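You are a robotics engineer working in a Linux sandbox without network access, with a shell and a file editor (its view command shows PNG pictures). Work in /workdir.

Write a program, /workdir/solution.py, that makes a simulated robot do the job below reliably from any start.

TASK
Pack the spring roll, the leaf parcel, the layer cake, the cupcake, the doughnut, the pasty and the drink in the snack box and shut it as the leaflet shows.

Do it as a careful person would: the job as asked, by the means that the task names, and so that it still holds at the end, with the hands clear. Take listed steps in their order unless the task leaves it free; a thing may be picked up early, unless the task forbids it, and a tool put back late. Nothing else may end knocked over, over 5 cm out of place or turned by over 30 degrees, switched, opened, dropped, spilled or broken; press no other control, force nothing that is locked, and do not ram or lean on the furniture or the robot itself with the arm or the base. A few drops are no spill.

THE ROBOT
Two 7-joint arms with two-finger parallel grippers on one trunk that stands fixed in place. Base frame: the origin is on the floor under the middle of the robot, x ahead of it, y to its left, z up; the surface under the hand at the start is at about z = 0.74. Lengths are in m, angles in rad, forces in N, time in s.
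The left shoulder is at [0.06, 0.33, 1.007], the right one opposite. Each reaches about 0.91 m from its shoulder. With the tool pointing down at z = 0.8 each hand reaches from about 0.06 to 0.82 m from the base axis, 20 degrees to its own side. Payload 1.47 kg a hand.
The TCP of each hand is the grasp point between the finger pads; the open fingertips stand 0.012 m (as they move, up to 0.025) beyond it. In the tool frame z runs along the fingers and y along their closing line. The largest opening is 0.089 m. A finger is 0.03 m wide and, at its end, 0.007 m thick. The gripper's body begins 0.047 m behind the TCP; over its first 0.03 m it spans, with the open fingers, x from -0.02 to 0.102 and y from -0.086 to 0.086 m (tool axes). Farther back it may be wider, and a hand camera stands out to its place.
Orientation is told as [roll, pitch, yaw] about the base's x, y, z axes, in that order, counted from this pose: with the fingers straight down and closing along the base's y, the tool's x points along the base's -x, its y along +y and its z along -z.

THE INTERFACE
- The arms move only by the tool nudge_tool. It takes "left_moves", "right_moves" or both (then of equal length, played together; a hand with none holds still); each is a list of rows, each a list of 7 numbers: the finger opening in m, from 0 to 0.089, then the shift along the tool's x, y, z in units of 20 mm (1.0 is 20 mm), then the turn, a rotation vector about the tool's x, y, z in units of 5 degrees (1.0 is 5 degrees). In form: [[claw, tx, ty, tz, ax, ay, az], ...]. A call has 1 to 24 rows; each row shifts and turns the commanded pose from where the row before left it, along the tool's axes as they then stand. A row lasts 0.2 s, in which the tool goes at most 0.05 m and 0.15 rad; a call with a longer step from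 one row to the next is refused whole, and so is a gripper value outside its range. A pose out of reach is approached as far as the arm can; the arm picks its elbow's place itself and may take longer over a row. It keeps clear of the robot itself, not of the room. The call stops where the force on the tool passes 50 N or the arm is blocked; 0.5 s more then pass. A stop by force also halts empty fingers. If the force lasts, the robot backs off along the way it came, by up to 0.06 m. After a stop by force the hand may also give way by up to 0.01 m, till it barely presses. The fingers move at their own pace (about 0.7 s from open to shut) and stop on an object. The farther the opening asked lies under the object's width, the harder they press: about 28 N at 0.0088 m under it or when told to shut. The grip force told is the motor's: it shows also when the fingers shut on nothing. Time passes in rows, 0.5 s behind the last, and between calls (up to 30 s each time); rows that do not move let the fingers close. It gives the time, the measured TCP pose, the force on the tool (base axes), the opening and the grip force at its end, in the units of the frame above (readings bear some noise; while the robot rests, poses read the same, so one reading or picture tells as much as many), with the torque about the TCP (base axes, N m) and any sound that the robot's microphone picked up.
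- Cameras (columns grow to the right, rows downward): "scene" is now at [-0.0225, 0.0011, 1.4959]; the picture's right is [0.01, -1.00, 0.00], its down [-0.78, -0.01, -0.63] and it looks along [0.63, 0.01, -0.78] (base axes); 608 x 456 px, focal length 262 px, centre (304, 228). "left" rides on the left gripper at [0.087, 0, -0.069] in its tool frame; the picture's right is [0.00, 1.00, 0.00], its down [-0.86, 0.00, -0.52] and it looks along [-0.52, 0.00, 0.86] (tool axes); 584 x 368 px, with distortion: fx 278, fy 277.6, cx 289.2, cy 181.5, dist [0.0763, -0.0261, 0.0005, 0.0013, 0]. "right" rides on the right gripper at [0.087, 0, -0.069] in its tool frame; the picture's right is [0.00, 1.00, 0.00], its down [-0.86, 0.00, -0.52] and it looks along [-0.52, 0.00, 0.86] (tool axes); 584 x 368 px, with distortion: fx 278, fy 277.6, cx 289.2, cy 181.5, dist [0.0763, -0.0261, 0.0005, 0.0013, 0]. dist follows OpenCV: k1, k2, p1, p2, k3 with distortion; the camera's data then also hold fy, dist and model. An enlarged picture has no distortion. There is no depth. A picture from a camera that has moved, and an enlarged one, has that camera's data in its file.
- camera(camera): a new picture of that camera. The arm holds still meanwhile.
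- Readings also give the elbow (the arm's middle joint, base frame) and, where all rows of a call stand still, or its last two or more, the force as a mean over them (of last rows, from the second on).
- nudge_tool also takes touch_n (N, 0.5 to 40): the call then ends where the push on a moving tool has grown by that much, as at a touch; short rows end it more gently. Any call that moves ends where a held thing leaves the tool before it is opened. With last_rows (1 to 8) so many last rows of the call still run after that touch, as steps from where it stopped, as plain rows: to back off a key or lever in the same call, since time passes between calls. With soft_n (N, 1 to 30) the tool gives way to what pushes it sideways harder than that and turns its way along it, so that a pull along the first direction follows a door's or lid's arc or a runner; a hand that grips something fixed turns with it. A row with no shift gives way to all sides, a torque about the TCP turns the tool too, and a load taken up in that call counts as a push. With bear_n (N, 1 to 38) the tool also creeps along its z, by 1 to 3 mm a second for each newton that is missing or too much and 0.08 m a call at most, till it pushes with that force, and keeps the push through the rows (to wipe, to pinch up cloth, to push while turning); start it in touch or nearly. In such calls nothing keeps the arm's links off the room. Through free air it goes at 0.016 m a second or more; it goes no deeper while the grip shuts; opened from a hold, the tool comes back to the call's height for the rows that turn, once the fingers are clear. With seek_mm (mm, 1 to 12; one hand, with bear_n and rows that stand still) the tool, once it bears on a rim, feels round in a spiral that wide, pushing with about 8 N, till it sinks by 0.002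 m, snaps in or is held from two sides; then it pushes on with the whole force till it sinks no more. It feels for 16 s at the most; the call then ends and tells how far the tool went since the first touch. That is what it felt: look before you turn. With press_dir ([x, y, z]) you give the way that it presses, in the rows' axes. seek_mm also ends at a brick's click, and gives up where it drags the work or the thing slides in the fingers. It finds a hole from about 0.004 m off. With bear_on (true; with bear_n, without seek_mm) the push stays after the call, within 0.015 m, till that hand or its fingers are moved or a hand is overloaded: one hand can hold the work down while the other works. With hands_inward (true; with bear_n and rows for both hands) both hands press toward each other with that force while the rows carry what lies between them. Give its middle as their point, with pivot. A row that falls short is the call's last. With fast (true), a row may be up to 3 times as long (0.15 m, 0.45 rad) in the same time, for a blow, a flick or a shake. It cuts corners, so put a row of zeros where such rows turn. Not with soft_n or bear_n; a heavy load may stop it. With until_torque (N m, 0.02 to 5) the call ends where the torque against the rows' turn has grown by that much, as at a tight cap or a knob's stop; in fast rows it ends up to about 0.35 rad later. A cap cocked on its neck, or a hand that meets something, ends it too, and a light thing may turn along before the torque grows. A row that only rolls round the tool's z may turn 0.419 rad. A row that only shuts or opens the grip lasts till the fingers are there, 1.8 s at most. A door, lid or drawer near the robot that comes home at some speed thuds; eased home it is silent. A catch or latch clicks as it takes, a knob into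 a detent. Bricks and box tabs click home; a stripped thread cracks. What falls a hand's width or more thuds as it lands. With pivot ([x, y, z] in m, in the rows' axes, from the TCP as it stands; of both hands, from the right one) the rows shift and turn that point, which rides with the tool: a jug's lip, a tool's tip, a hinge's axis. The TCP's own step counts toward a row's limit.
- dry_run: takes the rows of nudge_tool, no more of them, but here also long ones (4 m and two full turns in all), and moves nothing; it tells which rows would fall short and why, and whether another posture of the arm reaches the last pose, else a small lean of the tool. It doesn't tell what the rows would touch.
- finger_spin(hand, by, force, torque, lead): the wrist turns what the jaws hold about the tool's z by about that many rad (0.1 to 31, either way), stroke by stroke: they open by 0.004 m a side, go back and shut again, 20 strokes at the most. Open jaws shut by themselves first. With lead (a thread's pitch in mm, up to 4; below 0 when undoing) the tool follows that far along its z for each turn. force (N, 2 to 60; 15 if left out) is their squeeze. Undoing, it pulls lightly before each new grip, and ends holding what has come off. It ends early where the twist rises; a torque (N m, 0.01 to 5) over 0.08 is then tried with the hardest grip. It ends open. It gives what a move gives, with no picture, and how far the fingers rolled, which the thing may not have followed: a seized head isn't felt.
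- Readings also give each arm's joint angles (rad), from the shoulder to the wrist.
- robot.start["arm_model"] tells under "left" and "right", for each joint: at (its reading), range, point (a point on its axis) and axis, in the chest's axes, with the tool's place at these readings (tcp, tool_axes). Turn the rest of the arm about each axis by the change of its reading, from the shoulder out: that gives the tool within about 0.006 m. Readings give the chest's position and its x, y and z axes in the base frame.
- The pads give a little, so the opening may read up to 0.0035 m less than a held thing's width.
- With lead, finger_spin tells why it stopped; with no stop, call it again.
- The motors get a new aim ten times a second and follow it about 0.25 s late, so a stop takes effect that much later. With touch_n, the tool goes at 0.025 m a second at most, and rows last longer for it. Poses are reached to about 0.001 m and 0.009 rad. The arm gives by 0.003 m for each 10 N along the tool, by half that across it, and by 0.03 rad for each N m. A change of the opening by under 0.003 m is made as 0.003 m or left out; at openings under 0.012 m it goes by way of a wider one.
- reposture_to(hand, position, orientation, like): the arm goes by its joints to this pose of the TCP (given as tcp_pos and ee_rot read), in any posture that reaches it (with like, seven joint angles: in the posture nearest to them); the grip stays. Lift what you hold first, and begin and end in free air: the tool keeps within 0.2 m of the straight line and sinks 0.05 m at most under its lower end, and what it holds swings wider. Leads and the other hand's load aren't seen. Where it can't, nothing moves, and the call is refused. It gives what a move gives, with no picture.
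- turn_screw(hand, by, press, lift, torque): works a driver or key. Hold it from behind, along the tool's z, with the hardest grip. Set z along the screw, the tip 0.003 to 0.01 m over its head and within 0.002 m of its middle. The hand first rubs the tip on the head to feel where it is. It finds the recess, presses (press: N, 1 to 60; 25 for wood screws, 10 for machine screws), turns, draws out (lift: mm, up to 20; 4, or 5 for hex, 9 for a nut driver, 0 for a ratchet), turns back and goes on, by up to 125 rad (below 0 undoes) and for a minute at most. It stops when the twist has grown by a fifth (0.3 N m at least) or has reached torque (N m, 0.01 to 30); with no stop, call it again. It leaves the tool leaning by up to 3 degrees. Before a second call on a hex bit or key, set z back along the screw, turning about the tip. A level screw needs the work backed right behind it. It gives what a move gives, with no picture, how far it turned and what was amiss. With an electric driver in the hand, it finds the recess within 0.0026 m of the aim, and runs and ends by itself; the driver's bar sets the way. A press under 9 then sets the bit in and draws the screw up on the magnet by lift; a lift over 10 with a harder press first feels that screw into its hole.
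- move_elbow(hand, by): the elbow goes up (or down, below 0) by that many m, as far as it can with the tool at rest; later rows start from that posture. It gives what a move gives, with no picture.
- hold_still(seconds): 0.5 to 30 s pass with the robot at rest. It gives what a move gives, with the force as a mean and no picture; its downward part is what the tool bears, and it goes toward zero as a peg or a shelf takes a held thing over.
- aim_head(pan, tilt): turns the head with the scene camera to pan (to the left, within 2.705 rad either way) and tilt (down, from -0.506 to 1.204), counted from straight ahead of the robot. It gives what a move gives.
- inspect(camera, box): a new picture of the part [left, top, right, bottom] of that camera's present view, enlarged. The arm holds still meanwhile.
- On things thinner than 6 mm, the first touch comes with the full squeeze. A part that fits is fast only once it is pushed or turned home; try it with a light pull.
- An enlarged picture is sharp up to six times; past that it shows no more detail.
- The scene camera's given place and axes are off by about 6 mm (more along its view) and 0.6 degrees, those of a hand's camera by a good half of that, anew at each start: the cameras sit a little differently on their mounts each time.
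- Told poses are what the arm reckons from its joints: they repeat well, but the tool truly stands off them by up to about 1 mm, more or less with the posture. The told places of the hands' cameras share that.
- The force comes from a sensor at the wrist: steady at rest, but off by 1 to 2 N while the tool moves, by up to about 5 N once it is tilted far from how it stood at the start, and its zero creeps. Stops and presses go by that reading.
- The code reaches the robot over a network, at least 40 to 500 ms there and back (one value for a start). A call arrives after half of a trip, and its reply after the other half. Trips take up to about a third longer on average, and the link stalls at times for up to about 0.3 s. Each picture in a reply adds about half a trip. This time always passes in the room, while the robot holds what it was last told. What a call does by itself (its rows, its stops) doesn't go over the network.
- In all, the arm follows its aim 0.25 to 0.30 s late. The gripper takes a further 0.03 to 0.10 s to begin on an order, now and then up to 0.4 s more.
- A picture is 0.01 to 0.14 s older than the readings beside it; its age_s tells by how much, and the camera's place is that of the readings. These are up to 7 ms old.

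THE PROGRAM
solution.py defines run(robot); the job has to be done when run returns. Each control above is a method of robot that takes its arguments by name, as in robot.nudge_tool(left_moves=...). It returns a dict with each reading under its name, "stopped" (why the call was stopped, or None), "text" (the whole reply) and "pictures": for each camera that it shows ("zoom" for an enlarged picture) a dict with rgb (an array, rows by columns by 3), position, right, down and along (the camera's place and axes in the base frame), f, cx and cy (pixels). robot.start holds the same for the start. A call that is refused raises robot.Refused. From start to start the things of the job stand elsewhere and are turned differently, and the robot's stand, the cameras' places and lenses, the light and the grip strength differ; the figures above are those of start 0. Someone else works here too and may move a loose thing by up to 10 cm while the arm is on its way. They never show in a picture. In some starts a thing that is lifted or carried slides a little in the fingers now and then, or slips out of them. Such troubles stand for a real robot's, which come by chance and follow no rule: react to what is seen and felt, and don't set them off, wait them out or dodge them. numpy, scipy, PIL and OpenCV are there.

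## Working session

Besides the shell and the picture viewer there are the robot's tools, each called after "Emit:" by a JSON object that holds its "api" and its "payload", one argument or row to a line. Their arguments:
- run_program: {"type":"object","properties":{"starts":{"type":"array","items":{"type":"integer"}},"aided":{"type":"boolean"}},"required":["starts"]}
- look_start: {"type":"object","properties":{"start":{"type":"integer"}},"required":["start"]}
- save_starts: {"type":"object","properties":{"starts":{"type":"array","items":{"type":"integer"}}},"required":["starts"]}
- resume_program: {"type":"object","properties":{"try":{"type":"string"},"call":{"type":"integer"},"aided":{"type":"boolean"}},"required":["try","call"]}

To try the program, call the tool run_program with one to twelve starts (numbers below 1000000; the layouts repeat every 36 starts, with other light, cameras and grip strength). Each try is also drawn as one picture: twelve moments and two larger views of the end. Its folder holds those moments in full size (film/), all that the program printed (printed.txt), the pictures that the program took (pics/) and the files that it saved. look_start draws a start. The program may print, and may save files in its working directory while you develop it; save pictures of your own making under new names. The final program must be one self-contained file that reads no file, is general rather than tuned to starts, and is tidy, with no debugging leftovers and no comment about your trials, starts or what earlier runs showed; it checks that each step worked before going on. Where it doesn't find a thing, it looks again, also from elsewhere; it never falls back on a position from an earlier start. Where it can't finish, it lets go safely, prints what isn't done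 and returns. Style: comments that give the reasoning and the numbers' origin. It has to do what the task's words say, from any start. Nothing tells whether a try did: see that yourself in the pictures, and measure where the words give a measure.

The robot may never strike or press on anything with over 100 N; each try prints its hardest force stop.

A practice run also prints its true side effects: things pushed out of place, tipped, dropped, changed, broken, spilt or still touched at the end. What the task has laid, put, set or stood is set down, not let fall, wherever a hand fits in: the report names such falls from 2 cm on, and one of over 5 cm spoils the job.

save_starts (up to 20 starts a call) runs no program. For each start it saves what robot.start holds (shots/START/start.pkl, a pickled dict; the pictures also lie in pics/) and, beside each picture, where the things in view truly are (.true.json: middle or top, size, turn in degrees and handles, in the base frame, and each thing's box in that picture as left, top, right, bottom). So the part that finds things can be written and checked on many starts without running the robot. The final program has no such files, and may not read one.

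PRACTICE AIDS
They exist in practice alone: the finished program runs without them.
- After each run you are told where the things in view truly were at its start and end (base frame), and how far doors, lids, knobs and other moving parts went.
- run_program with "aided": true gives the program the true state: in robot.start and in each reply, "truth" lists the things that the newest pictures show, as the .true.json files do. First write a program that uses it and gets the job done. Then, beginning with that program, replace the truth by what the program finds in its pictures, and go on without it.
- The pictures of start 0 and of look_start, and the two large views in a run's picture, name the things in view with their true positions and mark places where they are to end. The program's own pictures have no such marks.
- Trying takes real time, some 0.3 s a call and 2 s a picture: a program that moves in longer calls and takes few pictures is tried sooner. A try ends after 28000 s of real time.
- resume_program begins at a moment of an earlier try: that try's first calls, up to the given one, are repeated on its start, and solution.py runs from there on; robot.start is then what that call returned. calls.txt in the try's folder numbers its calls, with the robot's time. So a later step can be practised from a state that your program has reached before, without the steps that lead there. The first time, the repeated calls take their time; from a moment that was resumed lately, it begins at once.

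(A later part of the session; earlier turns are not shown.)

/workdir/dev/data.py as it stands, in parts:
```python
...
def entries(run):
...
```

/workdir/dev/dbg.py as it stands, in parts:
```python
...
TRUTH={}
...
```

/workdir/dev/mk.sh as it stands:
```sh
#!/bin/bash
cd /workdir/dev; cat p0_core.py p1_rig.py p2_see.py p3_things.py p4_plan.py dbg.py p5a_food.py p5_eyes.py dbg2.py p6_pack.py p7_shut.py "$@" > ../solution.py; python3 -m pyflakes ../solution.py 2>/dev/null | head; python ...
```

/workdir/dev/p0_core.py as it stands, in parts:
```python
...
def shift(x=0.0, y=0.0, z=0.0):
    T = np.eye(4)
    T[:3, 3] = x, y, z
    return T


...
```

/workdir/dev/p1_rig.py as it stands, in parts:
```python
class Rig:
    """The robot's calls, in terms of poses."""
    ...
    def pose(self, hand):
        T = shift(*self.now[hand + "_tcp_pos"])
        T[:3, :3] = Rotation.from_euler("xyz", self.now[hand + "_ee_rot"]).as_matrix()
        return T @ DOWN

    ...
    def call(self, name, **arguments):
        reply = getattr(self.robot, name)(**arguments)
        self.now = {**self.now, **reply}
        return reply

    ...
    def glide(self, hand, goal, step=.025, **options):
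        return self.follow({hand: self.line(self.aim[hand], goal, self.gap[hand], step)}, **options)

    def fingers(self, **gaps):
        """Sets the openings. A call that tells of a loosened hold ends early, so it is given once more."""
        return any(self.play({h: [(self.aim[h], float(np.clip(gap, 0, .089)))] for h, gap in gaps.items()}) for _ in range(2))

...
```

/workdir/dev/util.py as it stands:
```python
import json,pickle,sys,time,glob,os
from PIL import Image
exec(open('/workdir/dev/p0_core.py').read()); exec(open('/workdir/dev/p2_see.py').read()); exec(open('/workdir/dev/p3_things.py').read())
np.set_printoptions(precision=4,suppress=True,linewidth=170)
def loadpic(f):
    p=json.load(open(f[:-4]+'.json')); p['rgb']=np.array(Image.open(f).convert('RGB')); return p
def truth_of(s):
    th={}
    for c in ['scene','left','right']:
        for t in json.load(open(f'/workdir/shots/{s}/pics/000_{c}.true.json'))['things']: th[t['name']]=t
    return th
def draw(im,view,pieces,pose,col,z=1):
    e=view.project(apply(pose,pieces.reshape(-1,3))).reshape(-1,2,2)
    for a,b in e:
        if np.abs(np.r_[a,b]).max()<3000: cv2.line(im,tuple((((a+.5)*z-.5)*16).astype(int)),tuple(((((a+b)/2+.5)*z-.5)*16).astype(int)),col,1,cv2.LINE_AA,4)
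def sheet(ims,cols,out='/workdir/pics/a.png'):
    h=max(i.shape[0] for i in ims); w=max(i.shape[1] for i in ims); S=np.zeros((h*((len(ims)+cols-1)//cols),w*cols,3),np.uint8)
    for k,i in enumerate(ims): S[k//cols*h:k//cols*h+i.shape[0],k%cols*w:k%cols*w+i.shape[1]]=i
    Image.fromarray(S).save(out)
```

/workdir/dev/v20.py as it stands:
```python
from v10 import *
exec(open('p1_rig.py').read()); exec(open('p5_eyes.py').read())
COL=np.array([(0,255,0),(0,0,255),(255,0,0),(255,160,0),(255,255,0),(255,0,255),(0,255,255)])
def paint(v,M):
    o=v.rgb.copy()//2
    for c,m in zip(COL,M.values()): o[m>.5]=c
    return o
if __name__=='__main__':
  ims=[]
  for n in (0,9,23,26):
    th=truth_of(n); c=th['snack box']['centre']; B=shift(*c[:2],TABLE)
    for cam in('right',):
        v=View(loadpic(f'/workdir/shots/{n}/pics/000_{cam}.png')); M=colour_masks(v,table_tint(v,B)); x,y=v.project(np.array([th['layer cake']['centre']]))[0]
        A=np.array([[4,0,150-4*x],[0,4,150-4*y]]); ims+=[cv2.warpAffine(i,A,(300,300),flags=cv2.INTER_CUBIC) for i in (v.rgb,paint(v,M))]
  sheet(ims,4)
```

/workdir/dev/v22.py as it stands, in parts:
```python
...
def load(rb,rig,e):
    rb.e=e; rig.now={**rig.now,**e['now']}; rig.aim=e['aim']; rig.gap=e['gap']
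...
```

```bash
cd /workdir/dev; cat p5_eyes.py dbg.py dbg2.py
```

```text
FINGER_EDGES = outline(*both_sides(  # the open fingertips as the hand's camera sees them, in tool axes
    [(.016, .0514, -.001), (.016, .0514, .0105), (.016, .0464, .0105)], [(.013, .0444, .0105), (-.012, .0444, .0105)],
    [(-.014, .0444, .008), (-.014, .0444, -.025)]), spacing=.0015)


def camera_mount(picture):
    """How a hand's camera sits off its told pose, from where it sees its own open fingers."""
    view = View(picture)
    edges = apply(inverse(CAMERA), FINGER_EDGES.reshape(-1, 3)).reshape(-1, 2, 3)
    return inverse(fit_edges(view, edges, view.told, [.012, .012, .012, 0, 0, .001], .002, .0001)[0]) @ view.told


def fit_box(view, guess, slabs):
    """The open box's pose within a centimetre of the guess, and its score; None if too little of it is in view."""
    there = Scene(guess)
    pieces = SHARP_EDGES[view.shows(apply(guess, SHARP_EDGES.mean(1))[None], there.tray() + there.lid() + slabs, short=.015)[0]]
    if len(pieces) >= 50:  # fewer, and they may all run one way
        return fit_edges(view, pieces, guess, [.009, .009, 0, 0, 0, .05], .003, stay=.6 / len(pieces) / .004 ** 2)


class Eyes:
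    """Takes the pictures, and keeps the scene up to date with them."""

    def __init__(self, rig):
        self.rig, pictures = rig, rig.now["pictures"]
        self.mount = {"scene": np.eye(4), **{hand: camera_mount(pictures[hand]) for hand in HANDS}}
        self.scene = Scene(self.first_sight(View(pictures["scene"])))
        top = apply(self.scene.bench, np.dstack([*np.mgrid[-.34:.3:.005, -.5:.38:.005], np.zeros((128, 176))]))
        views = {camera: View(pictures[camera], mount) for camera, mount in self.mount.items()}
        self.table = {camera: np.median(view.sample(tints(view), top)[view.shows(top, [])], 0) for camera, view in views.items()}
        for camera, view in views.items():
            self.read(camera, view)

    def view(self, camera):
        return View(self.rig.call("camera", camera=camera)["pictures"][camera], self.mount[camera])

    def first_sight(self, view):
        """Seeks the box all over the table in front; if it doesn't show, the hands rise and part."""
        for spread in (.3, .4, None):
            box, score = fit_edges(view, BOX_EDGES, shift(.56, 0, TABLE), [.2, .26, 0, 0, 0, .15], .012)
            if score > .32:  # the box gives about 0.5, anything else 0.2
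                return box
            if spread is None:
                raise Stuck("the box can't be found")
            for hand in HANDS:
                self.rig.glide(hand, shift(*self.rig.aim[hand][:2, 3], 1.1) @ DOWN)
                self.rig.glide(hand, shift(.35, SIDE[hand] * spread, 1.1) @ DOWN)
            view = self.view("scene")

    def robot_slabs(self, camera):
        """The parts of the robot that may stand in this camera's view."""
        slabs = []
        for hand in HANDS:
            tool, gap = self.rig.pose(hand), self.rig.gap[hand]
            slabs += finger_slabs(tool, gap)
            if hand != camera:
                centres, radii = self.rig.arm[hand].shape(self.rig.joints(hand), hand_balls(gap)[-6:])
                slabs += [slab(shift(*c), [-r] * 3, [r] * 3, r) for c, r in zip(centres, radii * 1.1)]
        return slabs

    @staticmethod
    def differs(view, old, new):
        """Whether a new sighting says more than the old: a camera errs by up to 3 % of its distance."""
        return apart(old, new) >= .04 * (apart(view.pose, new) - .25)

    def find_box(self, view, hiding):
        """Tells whether the picture agrees with where the box is now taken to be."""
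        scene, hiding = self.scene, hiding + self.scene.food_slabs()
        here = fit_box(view, scene.box, hiding)
        if here is None:
            return True
        away = fit_box(view, fit_edges(view, BOX_EDGES, scene.box, [.12, .12, 0, 0, 0, .15], .012, .003)[0], hiding)
        box, score = away if away and away[1] > here[1] + .08 else here
        if score > .42 and self.differs(view, scene.box, box):
            scene.move_box(box)
        return score > .35

    def find_leaflet(self, camera):
        view = self.view(camera)
        pose, score = fit_edges(view, LEAFLET_EDGES, self.scene.bench @ shift(.19, -.33), [.09, .11, 0, 0, 0, .22], .012)
        print('leaflet', (inverse(self.scene.bench) @ pose)[:2, 3].round(3), round(heading(pose) / DEG, 1), round(score, 2))  #D
        if score > .2:
            self.scene.leaflet = pose
        self.read(camera, view)

    def resting(self, x, y):
        """A pose on the table, or on the box's floor."""
        u, v = (inverse(self.scene.box) @ [x, y, 0, 1])[:2]
        return shift(x, y, TABLE + FLOOR * (abs(u) < BACK and abs(v) < .1))

    def patches(self, view, mask, name):
        """Poses under the three largest patches of the food's colour that could be it, by their size and place."""
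        food, (_, _, stats, centres) = FOODS[name], cv2.connectedComponentsWithStats(np.uint8(mask))
        points = view.on_level(centres, TABLE + colour_level(name))
        size = stats[:, cv2.CC_STAT_AREA] * np.square(points - view.pose[:3, 3]).sum(1) / view.K[0, 0] ** 2
        u, v, _ = apply(inverse(self.scene.bench), points).T
        likely = (size > .15 * food.length * food.width) & (u > -.36) & (u < .45) & (v > -.56) & (v < .4)
        return [self.resting(*points[i, :2]) for i in np.argsort(-size) if i > 0 and likely[i]][:3]

    def read(self, camera, view, held=None):
        """Books what the picture shows; gives the names of the foods in it. The one in the hand is left out."""
        scene, hiding = self.scene, self.robot_slabs(camera)
        if not any(scene.folds) and not self.find_box(view, hiding) and camera != "scene":
            self.find_box(self.view("scene"), self.robot_slabs("scene"))
        hiding += scene.room()[2:] + scene.tray() + scene.lid()
        masks, seen, clear_sights = colour_masks(view, self.table[camera]), set(), []
        for name in (name for name in LOOKS if name != held):
            food, old, slabs = FOODS[name], scene.foods.get(name), hiding + scene.food_slabs(name)
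            sights = [] if old is None else [fit_food(view, masks, name, old, slabs)]
            if sights and sights[0].match > .6 and sights[0].share > .25 and apart(old, sights[0].pose) < .01:
                seen.add(name)
            else:
                turns = np.array([0, 45, -45, 90]) * DEG if food.length > food.width else [0]
                sights = [fit_food(view, masks, name, guess @ turn(z=0 if old is None else heading(old)), slabs, turns)
                          for guess in self.patches(view, masks[name], name)
                          if old is None or apart(old, guess) < .14]  # no one moves it by more than 0.1
            for sight in sights: self.log(name, 'old' if name in seen else 'new', sight, view)  #D
            # A food matches its outline by 0.8 or more unless it is far off; glow and shadow by 0.65 at most.
            clear_sights += [(name, sight) for sight in sights if sight.match > .72 and sight.share > .6]
        booked = {}
        for name, sight in sorted(clear_sights, key=lambda item: -item[1].match):
            if name not in booked and all(apart(sight.pose, pose) > .022 for pose in booked.values()):
                booked[name] = sight.pose
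                if name not in scene.foods or self.differs(view, scene.foods[name], sight.pose):
                    scene.foods[name] = sight.pose
        return seen | set(booked)

    def look(self, camera):
        return self.read(camera, self.view(camera))

    def sag(self, hand, name, pose):
        """How far the food has slid down in the fingers; None if it has left them. pose: the tool's, in its axes."""
        view, held, drops = self.view(hand), self.rig.aim[hand] @ inverse(pose), np.arange(16) * .002
        masks, fingers = colour_masks(view, self.table[hand]), finger_slabs(self.rig.aim[hand], self.rig.gap[hand])
        matches = [fit_food(view, masks, name, shift(z=-drop) @ held, fingers, ()).match for drop in drops]
        self.matches = matches  #D
        # Where the picture leaves it open, the lesser slide counts; where it shows nothing, the fingers' force.
        drop = drops[np.argmax(matches - 2 * drops)] if max(matches) > .5 else None
        if drop is None and self.rig.grips(hand):
            drop = 0.0
        if drop is None or drop > .016 and not self.rig.grips(hand):
            del self.scene.foods[name]
            self.read(hand, view)
            return None
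        self.scene.foods[name] = shift(z=-drop) @ held
        self.read(hand, view, name)
        return drop

    def sees_shut(self, hand):
        view = self.view(hand)
        self.scene.move_box(fit_edges(view, np.concatenate(SHUT_SIGNS), self.scene.box, [.04, .02, 0, 0, 0, .08], .004)[0])
        print('shut', *['%.2f' % edge_score(view, sign, self.scene.box[None], .001)[0] for sign in SHUT_SIGNS])  #D
        return min(edge_score(view, sign, self.scene.box[None], .001)[0] for sign in SHUT_SIGNS) > .35

    def log(self, *a): pass  #D


import pickle
AM={'left': {'at': [1.38963, -0.52674, -0.99065, 2.23559, -0.45867, 1.25, -2.51851], 'range': [[-3.05433, 3.05433], [-2.02458, 2.05949], [-3.05433, 3.05433], [-0.05236, 3.15905], [-3.05433, 3.05433], [-1.65806, 3.10669], [-3.05433, 3.05433]], 'point': [[0.06, 0.33, 0.0], [0.06, 0.33, 0.0], [0.0335, 0.4749, 0.2533], [0.0811, 0.4583, 0.2678], [0.383, 0.2839, 0.2253], [0.383, 0.2839, 0.2253], [0.4446, 0.2396, 0.1282]], 'axis': [[0.0, 0.0, -1.0], [0.9836, 0.1802, 0.0], [0.0906, -0.4944, -0.8645], [0.4088, 0.81, -0.4204], [-0.7706, 0.5532, 0.3165], [0.5831, 0.8124, -0.0004], [0.0012, -0.0004, 1.0]], 'slides': [False, False, False, False, False, False, False], 'tcp': [0.4444, 0.2397, -0.0216], 'tool_axes': [[-1.0, -0.0006, 0.0012], [-0.0006, 1.0, 0.0004], [-0.0012, 0.0004, -1.0]]}, 'right': {'at': [1.49802, -0.4016, -0.89448, 2.03104, -0.31643, 1.37706, -2.43578], 'range': [[-3.05433, 3.05433], [-2.02458, 2.05949], [-3.05433, 3.05433], [-0.05236, 3.15905], [-3.05433, 3.05433], [-1.65806, 3.10669], [-3.05433, 3.05433]], 'point': [[0.06, -0.33, 0.0], [0.06, -0.33, 0.0], [0.0517, -0.4442, 0.2697], [0.0947, -0.4171, 0.2825], [0.3768, -0.2081, 0.29], [0.3768, -0.2081, 0.29], [0.4349, -0.1586, 0.1932]], 'axis': [[0.0, 0.0, 1.0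], [-0.9974, 0.0727, 0.0], [-0.0284, -0.3899, 0.9204], [-0.5721, 0.7614, 0.3049], [0.747, 0.6372, -0.1895], [-0.6491, 0.7607, -0.0007], [0.0028, 0.0015, -1.0]], 'slides': [False, False, False, False, False, False, False], 'tcp': [0.4353, -0.1583, 0.0434], 'tool_axes': [[-1.0, -0.0005, -0.0028], [-0.0005, 1.0, 0.0015], [0.0028, 0.0015, -1.0]]}}
TRUTH={}
_call=Rig.call
def _dbg_call(self,name,**a):
    try: r=_call(self,name,**a)
    except self.robot.Refused as e:
        print('   !! refused',name,str(e)[:200]); raise
    for t in r.get('truth') or []: TRUTH[t['name']]=t
    for l in r['text'].split('\n'):
        if any(k in l for k in('leant','stopped','sound','heard','short','reach')) and 'as much as was asked' not in l and 'left the tool' not in l: print('   !! t=%.0f'%r.get('t',-1),l[:l.find(';')][:110])
    return r
Rig.call=_dbg_call
_init=Rig.__init__
def _dbg_init(self,robot):
    if 'arm_model' not in robot.start: robot.start['arm_model']=AM
    for t in robot.start.get('truth') or []: TRUTH[t['name']]=t
    _init(self,robot)
Rig.__init__=_dbg_init
def angs(rig,tag,cams=('scene',)):
    if not TRUTH: return
    for k in list(TRUTH):
        if 'now' in TRUTH[k]: del TRUTH[k]
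    for c in cams: rig.call('camera',camera=c)
    g=lambda n:TRUTH.get('snack box '+n,{}).get('now')
    b=TRUTH.get('snack box',{})
    f=TRUTH.get('snack box tuck flap')
    if f: tag+=' [lid %.1f]'%np.degrees(np.arccos(min(1,(f['pivot'][2]-.811)/.145)))
    print(tag,'flap',g('tuck flap'),'W',g('left lid wing'),g('right lid wing'),'box',*b.get('centre')[:2],b.get('yaw'),b.get('tilt'),'F',*rig.now['left_force'],'|',*rig.now['right_force'])

def tell(self, name, tag):
    if name not in self.scene.foods: print('  ',tag,'not seen'); return
    P = inverse(self.scene.box) @ self.scene.foods[name]
    B = inverse(self.scene.bench) @ self.scene.box
    t=TRUTH.get(name); b=TRUTH.get('snack box'); x=''
    if t and b:
        TB=shift(*b['centre'][:2],TABLE)@turn(z=b['yaw']*DEG+np.pi/2); e=(inverse(TB)@np.r_[t['centre'],1])[:2]-P[:2,3]; eb=(TB-self.scene.box)[:2,3]
        if np.abs(e).max()>.004: x+=' true+%s'%(e*1000).round()
        if np.abs(eb).max()>.003: x+=' box+%s'%(eb*1000).round()
        if t['tilt']>3: x+=' TILT %s'%t['tilt']
    f=FOODS[name]
    k=int(np.argmin([np.linalg.norm(P[:2,3]-g) for g in f.spots])); e=(P[:2,3]-f.spots[k])*1000; a=wrap(heading(P),np.pi)/DEG*(f.length>f.width)
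    print(' '+tag[0]+(' %d,%d/%d'%(*e,a) if np.abs(e).max()>4 or abs(a)>5 else '')+x,end='' if k<len(f.spots)-1 else ' t%d\n'%self.rig.now['t'])


def report(eyes):
    if not TRUTH: return
    sc=eyes.scene; b=TRUTH['snack box']
    print('survey t%d box'%eyes.rig.now['t'],((sc.box[:2,3]-b['centre'][:2])*1e3).round(),*['%s %s'%(n[:4],('%.0f'%(np.linalg.norm(sc.foods[n][:2,3]-TRUTH[n]['centre'][:2])*1e3) if n in TRUTH else '?') if n in sc.foods else 'MISS') for n in FOODS])


LOG=[]
_view=Eyes.view
def _dbg_view(self,camera):
    import sys
    v=_view(self,camera); fs=[]; f=sys._getframe(1); L={}
    while f and len(fs)<3:
        if f.f_code.co_name not in('look',): fs.append(f.f_code.co_name); L={**{k:f.f_locals[k] for k in('name','stage','pose') if k in f.f_locals},**L}
        f=f.f_back
    sc=getattr(self,'scene',None); r=self.rig
    e=dict(tag=' '.join(fs[:2]+[str(L.get('name','')),str(L.get('stage',''))]),camera=camera,truth=dict(TRUTH),seen=[t['name'] for t in r.now.get('truth') or []],aim=dict(r.aim),gap=dict(r.gap),
           now={k:x for k,x in r.now.items() if k not in('pictures','truth','arm_model')},scene=sc and dict(box=sc.box,bench=sc.bench,leaflet=sc.leaflet,foods=dict(sc.foods),folds=sc.folds))
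    if fs[0]=='sag': e['grip']=L['pose']
    LOG.append(e); pickle.dump(LOG,open('log.pkl','wb'))
    return v
Eyes.view=_dbg_view
```

```bash
cd /workdir/dev; cat p7_shut.py; cat ../runs/044_start47/printed.txt | head -120
```

```text
WINGS_IN = 94 * DEG  # a little past square, so that they pass inside the side walls
LID_HALF = 38 * DEG  # the wings are caught behind the walls here, and there is still room for fingers on them
LID_SHUT = 91 * DEG  # arm and card give by a degree
FLAP_IN = 126 * DEG  # from 102 degrees on, the flap's tip swings inside the front wall; the rest is to spare
LEVER = .045         # from the flap's crease to each fingertip
WING_LEANS = np.array([12, 22, 32])  # the more the hand leans, the farther off the box may stand
WING_STEPS = [(0, fold) for fold in np.linspace(0, WINGS_IN, 20)] + [(lid, WINGS_IN) for lid in np.linspace(0, LID_HALF, 21)]


def wing_pinch(box, lid, fold, side, lean, place=(.042, .109)):
    """Holds a wing by its faces, with the fingertips at place (out, along the lid; by default its top corner).
    The hand leans outward from the lid's direction by lean degrees."""
    return wing_frame(box, lid, fold, side) @ shift(0, side * place[0], place[1]) @ turn(x=-side * lean * DEG) \
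        @ turn(z=side * 90 * DEG) @ DOWN @ shift(z=-tip_depth(0))


def wing_way(box, side, lean):
    """Down on the open wing, in with it, and on with the lid."""
    way = [wing_pinch(box, *step, side, lean) for step in WING_STEPS]
    return [way[0] @ shift(z=-.05)] + way


def wing_holds(box, side):
    """Ways to a folded wing from the front, about level: 0.01 over the rim, and as far under the flap tip's arc."""
    return np.array([[wing_pinch(box, LID_HALF, 89 * DEG, side, lean, (.044, .07)) @ shift(z=-back) for back in (.08, 0)]
                     for lean in (52, 49)])


def flap_vee(box, lid, fold, about, lift=0.0):
    """A row with one fingertip on the flap's back. From a right angle on, the other one lies on the lid, and
    the hand points along the middle of that V: so neither slides on the card, which would drag the box."""
    half = (np.pi - max(fold, 90 * DEG)) / 2
    T, gap = lid_frame(box, lid) @ turn(y=min(half, 20 * DEG + fold / 3)), 2 * LEVER * np.sin(half)
    T[:3, 3] = apply(flap_frame(box, lid, fold), [(.001 + lift, 0, LEVER)])[0]
    return T @ shift(gap / 2) @ turn(z=about) @ DOWN @ shift(z=-tip_depth(gap)), gap


def lid_press(box, lid, lean, gap, about):
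    """A row with the rear fingertip where flap_vee leaves it on the lid."""
    T = box @ turn(y=-lean)
    T[:3, 3] = apply(lid_frame(box, lid), [(.001, 0, LID - LEVER)])[0]
    return T @ shift(-gap / 2) @ turn(z=about) @ DOWN @ shift(z=-tip_depth(gap)), gap


def tuck_rows(box, about):
    """The rows that fold the flap, and those that then lower the lid: up to 72 degrees with the flap held in,
    and, as its tip is then behind the front wall, the rest of the way with one finger on the lid."""
    lids = np.linspace(LID_HALF, 72 * DEG, 20)
    gap = flap_vee(box, 0, FLAP_IN, about)[1]
    return ([flap_vee(box, LID_HALF, 0, about, lift) for lift in (.06, .04, .02, .01)]
            + [flap_vee(box, LID_HALF, fold, about) for fold in np.linspace(0, FLAP_IN, 24)],
            [flap_vee(box, lid, FLAP_IN, about) for lid in lids]
            + [lid_press(box, lids[-1], lean, gap, about) for lean in np.linspace(lids[-1] - (np.pi - FLAP_IN) / 2, 0, 8)]
            + [lid_press(box, lids[-1], 0, wider, about) for wider in np.linspace(gap, .065, 4)]
            + [lid_press(box, lid, 0, .065, about) for lid in np.linspace(lids[-1], LID_SHUT, 12)])


class Shutter(Hands):
    def play(self, ways, what):
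        if not self.rig.follow(ways):
            print(self.rig.now['text'][:300])  #D
            raise Stuck(f"something stopped the hand at {what}")

    def get_to(self, hand, ways, what, costs=0.0):
        """Like go, for ways that touch the box. Where there's no route, it tries again from the hand's own side."""
        for _ in range(2):
            best = self.go(hand, ways, hand_balls(self.rig.gap[hand]), self.scene.room(), costs, work=self.scene.slabs())
            if best is not None:
                return best
            self.withdraw(hand)
        raise Stuck(f"the {hand} hand doesn't get to {what}")

    def pinched(self):
        return all(.001 < self.rig.now[hand + "_width"] < .005 for hand in HANDS)  # a wing reads 0.0019

    def pinch_wings(self):
        """Gives each hand's way from there."""
        rig, scene, leans = self.rig, self.scene, {}
        rig.fingers(left=.03, right=.03)
        for _ in range(4):
            box = scene.box
            for hand in HANDS:
                ways = np.array([wing_way(box, SIDE[hand], lean)[::4] for lean in WING_LEANS])
                leans[hand] = WING_LEANS[self.get_to(hand, ways, "its wing", WING_LEANS / 20)]
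            for hand in HANDS:
                self.eyes.look(hand)
            if apart(box, scene.box) < .01:
                ways = {hand: wing_way(scene.box, SIDE[hand], leans[hand]) for hand in HANDS}
                if rig.follow({hand: [(blend(rig.aim[hand], way[1], s), .03) for s in (.4, .7, 1)]
                               for hand, way in ways.items()}, touch_n=4):
                    rig.fingers(left=0, right=0)
                    if self.pinched():
                        return ways
                print('pinch', [rig.now[h + '_width'] for h in HANDS])  #D
                for hand in HANDS:
                    self.let_go_wing(hand)
        raise Stuck("the fingers don't get hold of the wings")

    def fold_wings(self):
        """Folds both wings in, and lowers the lid by them until they are behind the side walls."""
        ways = self.pinch_wings()
        self.scene.folds = LID_HALF, WINGS_IN, 0
        self.play({hand: [(T, 0) for T in way[1:]] for hand, way in ways.items()}, "the wings")
        if not self.pinched():
            raise Stuck("a wing slipped out of the fingers")

    def let_go_wing(self, hand):
        self.rig.fingers(**{hand: .03})
        self.rig.glide(hand, self.rig.aim[hand] @ shift(z=-.06))

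    def step_aside(self, hand):
        """Lets go of the wing and moves off to the side, where the wrist has room to turn."""
        self.let_go_wing(hand)
        self.rig.glide(hand, shift(y=SIDE[hand] * .1) @ self.rig.aim[hand])

    def tuck_flap(self):
        """The flap takes 2 N to fold, which would swing the lid and shift the box: one hand holds both by a wing."""
        rig, scene = self.rig, self.scene
        box, room = scene.box, scene.room()
        choices = [tuck_rows(box, about * DEG) for about in (90, -90)]
        tucks = np.array([[T for T, _ in (fold + lower)[::3]] for fold, lower in choices])
        holder, folder = min((HANDS, HANDS[::-1]), key=lambda hands:
                             self.plan.postures(hands[0], wing_holds(box, SIDE[hands[0]]), hand_balls(.03), room)[1].min()
                             + self.plan.postures(hands[1], tucks, hand_balls(.05), room)[1].min())
        self.step_aside(holder)
        holds = wing_holds(box, SIDE[holder])
        out, hold = holds[self.get_to(holder, holds, "the folded wing")]
        rig.glide(holder, hold, .015)
        rig.fingers(**{holder: 0})
        if not self.pinched():
            raise Stuck("the fingers don't get hold of the folded wing")
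        self.step_aside(folder)
        rig.fingers(**{folder: choices[0][0][0][1]})
        fold, lower = choices[self.get_to(folder, tucks, "the flap")]
        self.play({folder: fold}, "the flap")
        scene.folds = LID_HALF, WINGS_IN, FLAP_IN
        rig.fingers(**{holder: .016})
        rig.glide(holder, out, .015)
        self.withdraw(holder)
        self.play({folder: lower}, "the lid")
        rig.glide(folder, shift(z=.08) @ rig.aim[folder])
        scene.folds = 90 * DEG, 90 * DEG, 90 * DEG

    def looks_shut(self):
        self.make_way("right")
        self.rig.fingers(right=.089)
        return self.face("right", apply(self.scene.box, [(-.02, 0, RIM)])[0], .25, yaws=(0,)) and self.eyes.sees_shut("right")

    def press_lid(self):
        self.rig.fingers(right=.065)
        ways = np.array([[shift(z=up) @ lid_press(self.scene.box, LID_SHUT, 0, .065, about * DEG)[0] for up in (.08, 0)]
                         for about in (90, -90)])
        over, down = ways[self.get_to("right", ways, "the lid")]
        self.rig.glide("right", down, touch_n=8)
        self.rig.glide("right", over)

    def shut(self):
        for hand in HANDS:
            self.withdraw(hand)
        self.fold_wings()
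        self.tuck_flap()
        self.withdraw("right")
        if not self.looks_shut():
            self.press_lid()
            if not self.looks_shut():
                raise Stuck("the lid doesn't lie flush with its wings and flap inside")
        self.withdraw("right")


def let_go(rig):
    """Opens the fingers a little and draws them back the way they point."""
    for hand in HANDS:
        rig.fingers(**{hand: max(rig.gap[hand] + LOOSE, .03)})
        rig.glide(hand, rig.aim[hand] @ shift(z=-.08), touch_n=5)


def run(robot):
    rig, scene = Rig(robot), Scene(np.eye(4))
    try:
        eyes = Eyes(rig)
        scene, packer = eyes.scene, Packer(rig, eyes)
        packer.survey()
        report(eyes)  #D
        packer.pack_all()
        Shutter(rig, eyes).shut()
    except (Stuck, robot.Refused) as trouble:
        let_go(rig)
        left_out = [name for name in FOODS if scene.in_box(name) is None]
        print(f"Stopped, as {trouble}. Not packed: {', '.join(left_out) or 'nothing'}. The box isn't shut.")
    else:
        print("All seven are in the box, and it is shut.")
leaflet [ 0.198 -0.349] -5.0 0.28
survey t29 box [0. 3.] spri 5 leaf 3 laye 2 cupc 1 doug 1 past 5 drin 3
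spring roll room [-0.04  0.04] []
sprin r 0.7 0.0 ok s p t113
leaf  r 3.2 0.9 aside
   gap 29.1 w 30.8 4.7 4.5
   on lifting None
leaf  r 5.0 2.6 aside
   on lifting None
leaf  r 3.4 1.1 aside
   on lifting None
leaf  r 3.5 1.1 aside
   on lifting None
leaf  r 3.7 1.1 aside
   on lifting None
leaf  r 3.6 1.1 aside
   on lifting None
leaf  r 5.0 2.6 aside
   on lifting None
leaf  r 3.4 1.1 aside
   gap 28.2 w 28.8 1.0 1.0
   on lifting None
leaf  r 3.8 1.1 aside
   gap 28.2 w 28.8 0.8 1.7
   on lifting None
leaf  r 4.1 1.1 aside
   gap 28.2 w 28.0 3.6 4.0
   on lifting None
leaf parcel room [-0.08  0.04] []
leaf  r 5.0 2.5 aside
   on lifting None
Stopped, as the leaf parcel didn't get into the box. Not packed: leaf parcel, layer cake, cupcake, doughnut, pasty, drink. The box isn't shut.
```

```bash
cd /workdir/dev; cat data.py v23.py; python3 -c "
from data import *
E=entries('044_start47')
for i,e in enumerate(E):
    t=e['truth'].get('leaf parcel')
    print(i,e['tag'],e['camera'],round(e['now']['t']),t and (t['centre'],t['yaw'],t['tilt']),e['now']['right_width'],e['now']['right_finger_force'])
" 2>&1 | head -80; ls ../runs/044_start47
```

```text
from util import *
def entries(run):
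    d=f'/workdir/runs/{run}'; L=pickle.load(open(d+'/log.pkl','rb'))
    P=sorted((p for p in glob.glob(d+'/pics/*.png') if not os.path.basename(p).startswith('000_')),key=lambda p:int(os.path.basename(p).split('_')[0]))
    out=[]; i=0
    for e in L:   # pictures taken by angs() aren't logged: match by the camera's name and time
        while i<len(P):
            j=json.load(open(P[i][:-4]+'.json')); i+=1
            if P[i-1].endswith(e['camera']+'.png') and (e['camera']=='scene' or np.linalg.norm(np.array(j['position'])-e['now'][e['camera']+'_tcp_pos'])<.12) and abs(j.get('time_s',e['now']['t'])-e['now']['t'])<.3:
                e['file']=P[i-1]; e['run']=run; out.append(e); break
    M={h:mount_of(View(loadpic(f'{d}/pics/000_{h}.png'))) for h in HANDS}
    for e in out: e['mount']=M.get(e['camera'],np.eye(4))
    return out
src=open('/workdir/dev/p5_eyes_aided.py').read(); exec(src[:src.index('class Eyes')])
def mount_of(view):
    edges = apply(inverse(CAMERA), FINGER_EDGES.reshape(-1, 3)).reshape(-1, 2, 3)
    pose, score = fit_edges(view, edges, view.told, [.012, .012, .012, 0, 0, .001], .002, .0001)
    return inverse(pose) @ view.told
def view_of(e): return View(loadpic(e['file']),e['mount'])
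def true_pose(t): return shift(*t['centre'][:2],t['foot_top_z'][0])@turn(z=t['yaw']*DEG)
if __name__=='__main__':
    for r in ['030_start0','030_start28','030_start1','030_start9','027_start13','025_start13']:
        E=entries(r); print(r,len(E),len(glob.glob(f'/workdir/runs/{r}/pics/*.png')),len(pickle.load(open(f'/workdir/runs/{r}/log.pkl','rb'))))
    print(open(E[0]['file'][:-4]+'.json').read())
from v20 import *
ims=[]; cache={}
for a in sys.argv[1:]:
    r,i=a.split(':'); r=r if '_' in r else '030_start'+r
    if r not in cache: cache[r]=setup(r)
    E,W=cache[r]; e=E[int(i)]; v=view_of(e); M=colour_masks(v,W[e['camera']])
    im=np.hstack([v.rgb,paint(v,M)]); im=cv2.resize(im,None,fx=.68,fy=.68,interpolation=cv2.INTER_AREA); cv2.putText(im,a+' '+e['tag'],(3,12),0,.45,(255,255,0)); ims.append(im)
sheet(ims,2)
0 survey run   right 9 None 0.0888 0.0
1 find_leaflet survey   right 12 ([0.77, -0.062, 0.752], 99.0, 0) 0.0888 0.0
2 survey run   left 17 ([0.77, -0.062, 0.752], 99.0, 0) 0.0888 0.2
3 search survey   scene 23 ([0.77, -0.062, 0.752], 99.0, 0) 0.0888 0.0
4 search survey   left 30 ([0.77, -0.062, 0.752], 99.0, 0) 0.0888 0.1
5 slide_box pack spring roll  right 40 ([0.77, -0.062, 0.752], 99.0, 0) 0.0348 0.1
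6 slide_box pack spring roll  right 51 ([0.77, -0.062, 0.752], 99.0, 0) 0.0348 0.0
7 pick pack spring roll 0 right 61 ([0.77, -0.062, 0.752], 99.0, 0) 0.0536 0.0
8 pick pack spring roll 1 right 65 ([0.77, -0.062, 0.752], 99.0, 0) 0.0536 0.1
9 pick pack spring roll 2 right 68 ([0.77, -0.062, 0.752], 99.0, 0) 0.0536 0.1
10 sag pick spring roll 2 right 78 ([0.77, -0.062, 0.752], 99.0, 0) 0.0288 1.5
11 sag put spring roll  right 88 ([0.77, -0.062, 0.752], 99.0, 0) 0.0288 1.8
12 put pack spring roll  right 99 ([0.77, -0.062, 0.752], 99.0, 0) 0.0396 0.1
13 push stow spring roll  right 113 ([0.77, -0.062, 0.752], 99.0, 0) 0.0156 0.0
14 pick pack leaf parcel 0 right 136 ([0.77, -0.062, 0.752], 99.0, 0) 0.0516 0.0
15 pick pack leaf parcel 1 right 140 ([0.77, -0.062, 0.752], 99.0, 0) 0.0516 0.1
16 pick pack leaf parcel 2 right 143 ([0.77, -0.062, 0.752], 99.0, 0) 0.0516 0.1
17 sag pick leaf parcel 2 right 152 ([0.786, -0.061, 0.752], 101.0, 0) 0.0288 0.1
18 pick pack leaf parcel 2 right 160 ([0.786, -0.061, 0.752], 101.0, 0) 0.052 0.1
19 pick pack leaf parcel 0 right 174 ([0.786, -0.061, 0.752], 101.0, 0) 0.0516 0.1
20 pick pack leaf parcel 1 right 177 ([0.786, -0.061, 0.752], 101.0, 0) 0.052 0.0
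21 pick pack leaf parcel 2 right 181 ([0.786, -0.061, 0.752], 101.0, 0) 0.0516 0.2
22 sag pick leaf parcel 2 right 190 ([0.788, -0.062, 0.752], 96.0, 0) 0.0288 0.0
23 pick pack leaf parcel 2 right 198 ([0.788, -0.062, 0.752], 96.0, 0) 0.052 0.1
24 pick pack leaf parcel 0 right 217 ([0.788, -0.062, 0.752], 96.0, 0) 0.0516 0.0
25 pick pack leaf parcel 1 right 221 ([0.788, -0.062, 0.752], 96.0, 0) 0.052 0.0
26 pick pack leaf parcel 2 right 224 ([0.788, -0.062, 0.752], 96.0, 0) 0.052 0.0
27 sag pick leaf parcel 2 right 232 ([0.789, -0.061, 0.752], 95.0, 0) 0.0288 0.0
28 pick pack leaf parcel 2 right 240 ([0.789, -0.061, 0.752], 95.0, 0) 0.052 0.1
29 pick pack leaf parcel 0 right 254 ([0.789, -0.061, 0.752], 95.0, 0) 0.052 0.0
30 pick pack leaf parcel 1 right 257 ([0.789, -0.061, 0.752], 95.0, 0) 0.052 0.1
31 pick pack leaf parcel 2 right 260 ([0.789, -0.061, 0.752], 95.0, 0) 0.052 0.1
32 sag pick leaf parcel 2 right 269 ([0.79, -0.061, 0.752], 94.0, 0) 0.0288 0.0
33 pick pack leaf parcel 2 right 276 ([0.79, -0.061, 0.752], 94.0, 0) 0.052 0.0
34 pick pack leaf parcel 0 right 292 ([0.79, -0.061, 0.752], 94.0, 0) 0.052 0.0
35 pick pack leaf parcel 1 right 296 ([0.79, -0.061, 0.752], 94.0, 0) 0.0516 0.1
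36 pick pack leaf parcel 2 right 300 ([0.79, -0.061, 0.752], 94.0, 0) 0.052 0.1
37 sag pick leaf parcel 2 right 307 ([0.792, -0.061, 0.752], 93.0, 0) 0.0288 0.1
38 pick pack leaf parcel 2 right 315 ([0.792, -0.061, 0.752], 93.0, 0) 0.052 0.0
39 pick pack leaf parcel 0 right 330 ([0.792, -0.061, 0.752], 93.0, 0) 0.052 0.0
40 pick pack leaf parcel 1 right 333 ([0.792, -0.061, 0.752], 93.0, 0) 0.052 0.1
41 pick pack leaf parcel 2 right 336 ([0.792, -0.061, 0.752], 93.0, 0) 0.052 0.1
42 sag pick leaf parcel 2 right 345 ([0.793, -0.06, 0.752], 92.0, 0) 0.0288 0.1
43 pick pack leaf parcel 2 right 353 ([0.793, -0.06, 0.752], 92.0, 0) 0.052 0.0
44 pick pack leaf parcel 0 right 370 ([0.793, -0.06, 0.752], 92.0, 0) 0.052 0.1
45 pick pack leaf parcel 1 right 374 ([0.793, -0.06, 0.752], 92.0, 0) 0.052 0.0
46 pick pack leaf parcel 2 right 377 ([0.793, -0.06, 0.752], 92.0, 0) 0.052 0.1
47 sag pick leaf parcel 2 right 386 ([0.795, -0.06, 0.752], 85.0, 0) 0.0288 0.1
48 pick pack leaf parcel 2 right 394 ([0.795, -0.06, 0.752], 85.0, 0) 0.0516 0.0
49 pick pack leaf parcel 0 right 406 ([0.795, -0.06, 0.752], 85.0, 0) 0.0516 0.1
50 pick pack leaf parcel 1 right 410 ([0.795, -0.06, 0.752], 85.0, 0) 0.0516 0.0
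51 pick pack leaf parcel 2 right 413 ([0.795, -0.06, 0.752], 85.0, 0) 0.0516 0.1
52 sag pick leaf parcel 2 right 427 ([0.797, -0.06, 0.752], 81.0, 0) 0.028 0.0
53 pick pack leaf parcel 2 right 434 ([0.797, -0.06, 0.752], 81.0, 0) 0.052 0.0
54 pick pack leaf parcel 0 right 445 ([0.797, -0.06, 0.752], 81.0, 0) 0.052 0.1
55 pick pack leaf parcel 1 right 448 ([0.797, -0.06, 0.752], 81.0, 0) 0.052 0.1
56 pick pack leaf parcel 2 right 451 ([0.797, -0.06, 0.752], 81.0, 0) 0.052 0.2
57 sag pick leaf parcel 2 right 465 ([0.797, -0.06, 0.752], 79.0, 0) 0.028 0.1
58 pick pack leaf parcel 2 right 473 ([0.797, -0.06, 0.752], 79.0, 0) 0.052 0.0
59 pick pack leaf parcel 0 right 483 ([0.797, -0.06, 0.752], 79.0, 0) 0.052 0.0
60 pick pack leaf parcel 1 right 487 ([0.797, -0.06, 0.752], 79.0, 0) 0.052 0.0
61 pick pack leaf parcel 2 right 490 ([0.797, -0.06, 0.752], 79.0, 0) 0.052 0.0
62 sag pick leaf parcel 2 right 504 ([0.798, -0.062, 0.752], 73.0, 0) 0.0292 0.1
63 pick pack leaf parcel 2 right 512 ([0.798, -0.062, 0.752], 73.0, 0) 0.0524 0.0
64 slide_box pack leaf parcel  right 531 ([0.798, -0.062, 0.752], 73.0, 0) 0.0352 0.1
65 slide_box pack leaf parcel  right 540 ([0.798, -0.062, 0.752], 73.0, 0) 0.0348 0.0
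66 pick pack leaf parcel 0 right 561 ([0.798, -0.062, 0.752], 73.0, 0) 0.0516 0.1
67 pick pack leaf parcel 1 right 564 ([0.798, -0.062, 0.752], 73.0, 0) 0.0516 0.1
68 pick pack leaf parcel 2 right 567 ([0.798, -0.062, 0.752], 73.0, 0) 0.0516 0.2
69 sag pick leaf parcel 2 right 576 ([0.799, -0.062, 0.752], 72.0, 0) 0.0288 0.0
70 pick pack leaf parcel 2 right 584 ([0.799, -0.062, 0.752], 72.0, 0) 0.0516 0.0
calls.txt
film
film.png
log.pkl
pics
printed.txt
solution.py
```

```bash
cd /workdir/dev; python3 v23.py 044_start47:14 044_start47:16 044_start47:17 044_start47:18 044_start47:26 044_start47:27 044_start47:36 044_start47:37; sed -n 1,400p ../runs/044_start47/calls.txt | awk 'NR>=60 && NR<=100' | cut -c1-200
```

```text
60 110.5 s nudge_tool
61 111.5 s nudge_tool
62 113.0 s nudge_tool
63 113.2 s camera
64 124.6 s nudge_tool
65 127.1 s reposture_to
66 132.6 s reposture_to
67 134.9 s reposture_to
68 136.2 s reposture_to
69 136.4 s camera
70 138.1 s nudge_tool
71 139.6 s nudge_tool
72 139.8 s camera
73 142.6 s nudge_tool
74 142.8 s camera
75 144.7 s nudge_tool
76 146.1 s nudge_tool
77 147.3 s hold_still
78 148.5 s hold_still
79 149.7 s hold_still
80 151.0 s nudge_tool
81 151.9 s nudge_tool
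82 152.1 s camera
83 153.7 s hold_still
84 154.9 s hold_still
85 156.1 s hold_still
86 158.1 s nudge_tool
87 160.2 s nudge_tool
88 160.4 s camera
89 172.7 s nudge_tool
90 174.0 s reposture_to
91 174.3 s camera
92 175.9 s nudge_tool
93 177.2 s nudge_tool
94 177.4 s camera
95 181.2 s nudge_tool
96 181.4 s camera
97 183.2 s nudge_tool
98 184.9 s nudge_tool
99 186.1 s hold_still
100 187.3 s hold_still
```

View /workdir/pics/a.png

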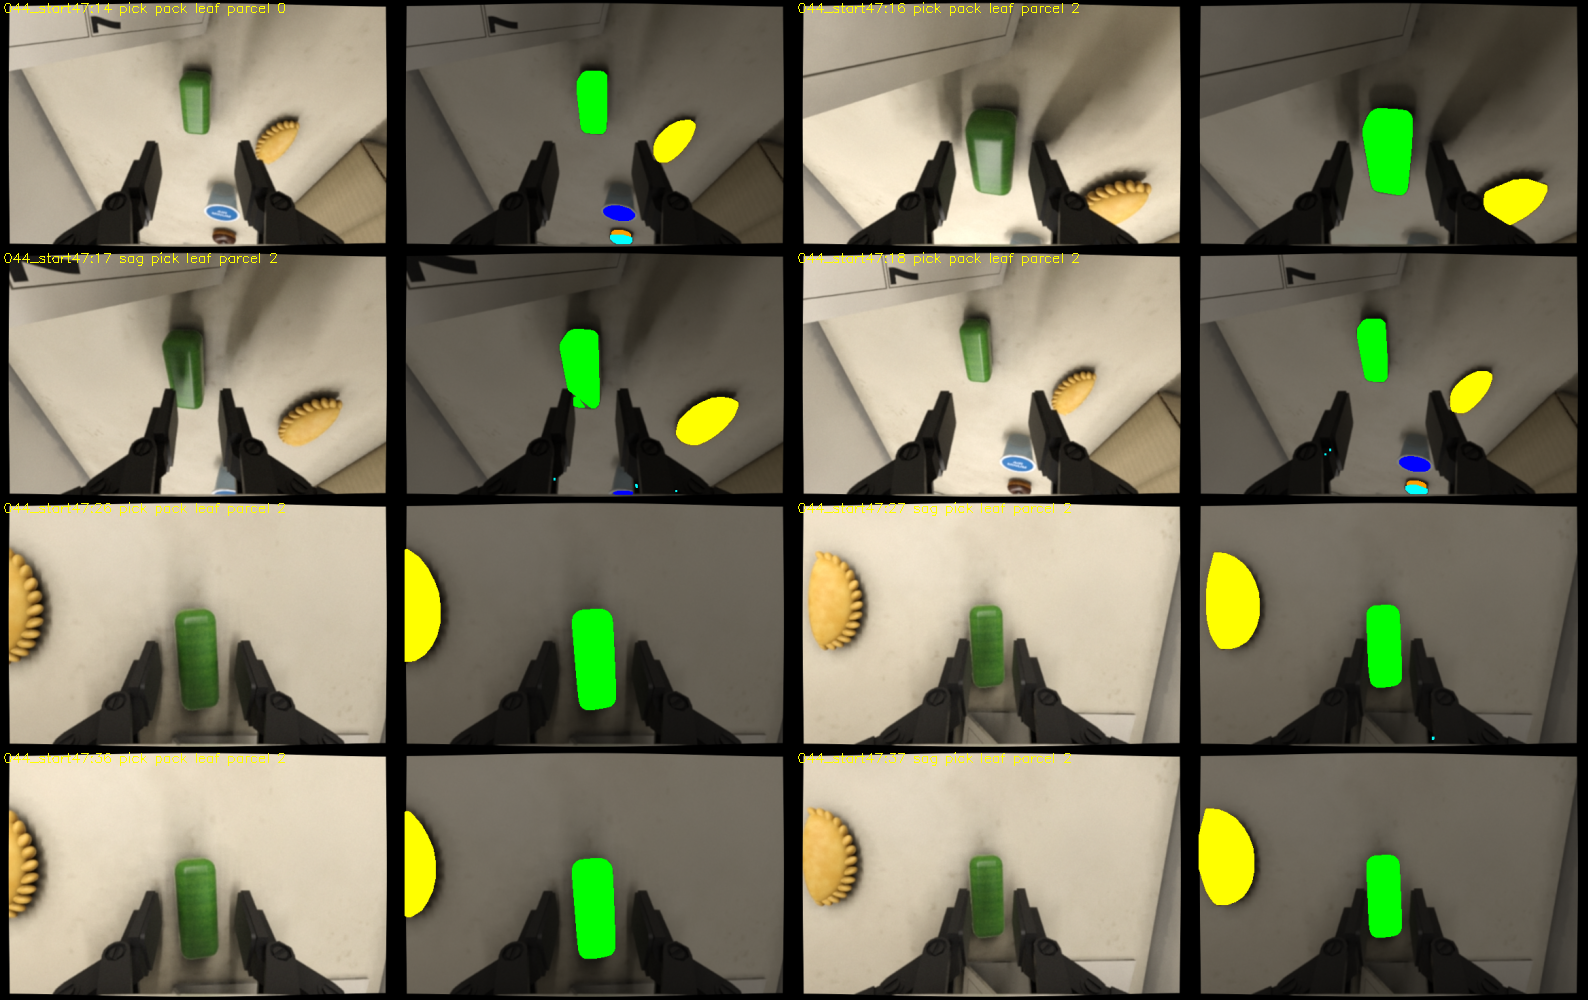

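```bash
cd /workdir/dev; cat res.py state.py e17.py | head -80; grep -n '"leaf parcel"' -A12 ../shots/11/pics/000_scene.true.json | head -40; python3 - <<'E'
import json,glob
for n in range(0,36):
    s={}
    for f in glob.glob(f'/workdir/shots/{n}/pics/*.true.json'):
        j=json.load(open(f))
        for t in (j if isinstance(j,list) else j.get('things',j.get('truth',[]))):
            s[t['name']]=t.get('size')
    if n<6: print(n,{k:v for k,v in s.items() if k in('leaf parcel','spring roll','pasty')})
E
```

```text
def resumed(robot,S):
    rig=Rig(robot); eyes=Eyes.__new__(Eyes); eyes.rig=rig; A=np.array
    eyes.scene=sc=Scene(A(S['box'])); sc.bench=A(S['bench']); sc.leaflet=A(S['leaflet']); sc.foods={k:A(v) for k,v in S['foods'].items()}; sc.folds=S['folds']
    eyes.mount={k:A(v) for k,v in S['mount'].items()}; eyes.table={k:A(v) for k,v in S['table'].items()}
    rig.call('camera',camera='scene')
    return rig,eyes
# state.py run time -> python literal of the scene at the last look before that time
from v10 import *
r,t=sys.argv[1],float(sys.argv[2]); L=[e for e in pickle.load(open(f'/workdir/runs/{r}/log.pkl','rb')) if e['now']['t']<=t+.01]; S=L[-1]['scene']
M={h:mount_of(View(loadpic(f'/workdir/runs/{r}/pics/000_{h}.png'))) for h in HANDS}; M['scene']=np.eye(4)
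W={c:table_tint(View(loadpic(f'/workdir/runs/{r}/pics/000_{c}.png'),M[c]),S['bench']) for c in M}
f=lambda x:{k:f(v) for k,v in x.items()} if isinstance(x,dict) else np.round(np.array(x,float),6).tolist()
print('\nSTATE=',f(dict(S,mount=M,table=W)))

_play=Shutter.play
def _p(self,ways,what):
    if len(ways)==2 and what=='the flap':
        angs(self.rig,'down'); print({h:(self.rig.aim[h][:3,2].round(2)) for h in ways})
        for i in range(0,12,2):
            _play(self,{h:w[i:i+2] for h,w in ways.items()},what); angs(self.rig,'%d'%i)
            print('    off',[((self.rig.pose(h)-self.rig.aim[h])[:3,3]*1e3).round(1) for h in ways])
            if i in(0,4,8): self.rig.call('camera',camera='right')
        raise SystemExit
    _play(self,ways,what)
Shutter.play=_p
def run(robot):
    rig,eyes=resumed(robot,STATE); S=Shutter(rig,eyes)
    S.fold_wings()
    try: S.tuck_flap()
    except SystemExit: pass
0 {'leaf parcel': [0.07, 0.03, 0.025], 'pasty': [0.072, 0.032, 0.021]}
1 {'spring roll': [0.078, 0.032, 0.026], 'pasty': [0.072, 0.032, 0.021]}
2 {'spring roll': [0.078, 0.032, 0.026], 'leaf parcel': [0.07, 0.03, 0.025], 'pasty': [0.072, 0.032, 0.021]}
3 {'spring roll': [0.078, 0.032, 0.026], 'leaf parcel': [0.07, 0.03, 0.025], 'pasty': [0.072, 0.032, 0.021]}
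4 {'spring roll': [0.078, 0.032, 0.026], 'leaf parcel': [0.07, 0.03, 0.025], 'pasty': [0.072, 0.032, 0.021]}
5 {'spring roll': [0.078, 0.032, 0.026], 'leaf parcel': [0.07, 0.03, 0.025]}
```

```bash
cd /workdir/dev; grep -n "22[34]\.[0-9] s" ../runs/044_start47/calls.txt; cat > e18.py <<'E'

def W(rig,tag,h='right',n=3):
    r=[rig.now[h+'_finger_force']]+[rig.call('hold_still',seconds=.5)[h+'_finger_force'] for _ in range(n)]
    t=TRUTH.get('leaf parcel',{})
    print(tag,'w %.1f'%(rig.now[h+'_width']*1e3),r,'F',rig.now[h+'_force'])
def run(robot):
    rig=Rig(robot); h='right'
    print(rig.pose(h).round(3), rig.now['right_ee_rot'])
    for g in (.0355,.0323,.0291):
        rig.fingers(right=g); W(rig,'gap %.1f'%(g*1e3))
    low=rig.aim[h]
    for z in (.001,.002,.004,.008,.015):
        rig.glide(h,shift(z=z)@low,.015); W(rig,'up %.0f'%(z*1e3)); rig.call('camera',camera=h); t=TRUTH['leaf parcel']; print('    ',t['centre'],t['yaw'],t['tilt'])
E
./mk.sh e18.py
```

```text
118:118 223.9 s nudge_tool
119:119 224.1 s camera
```

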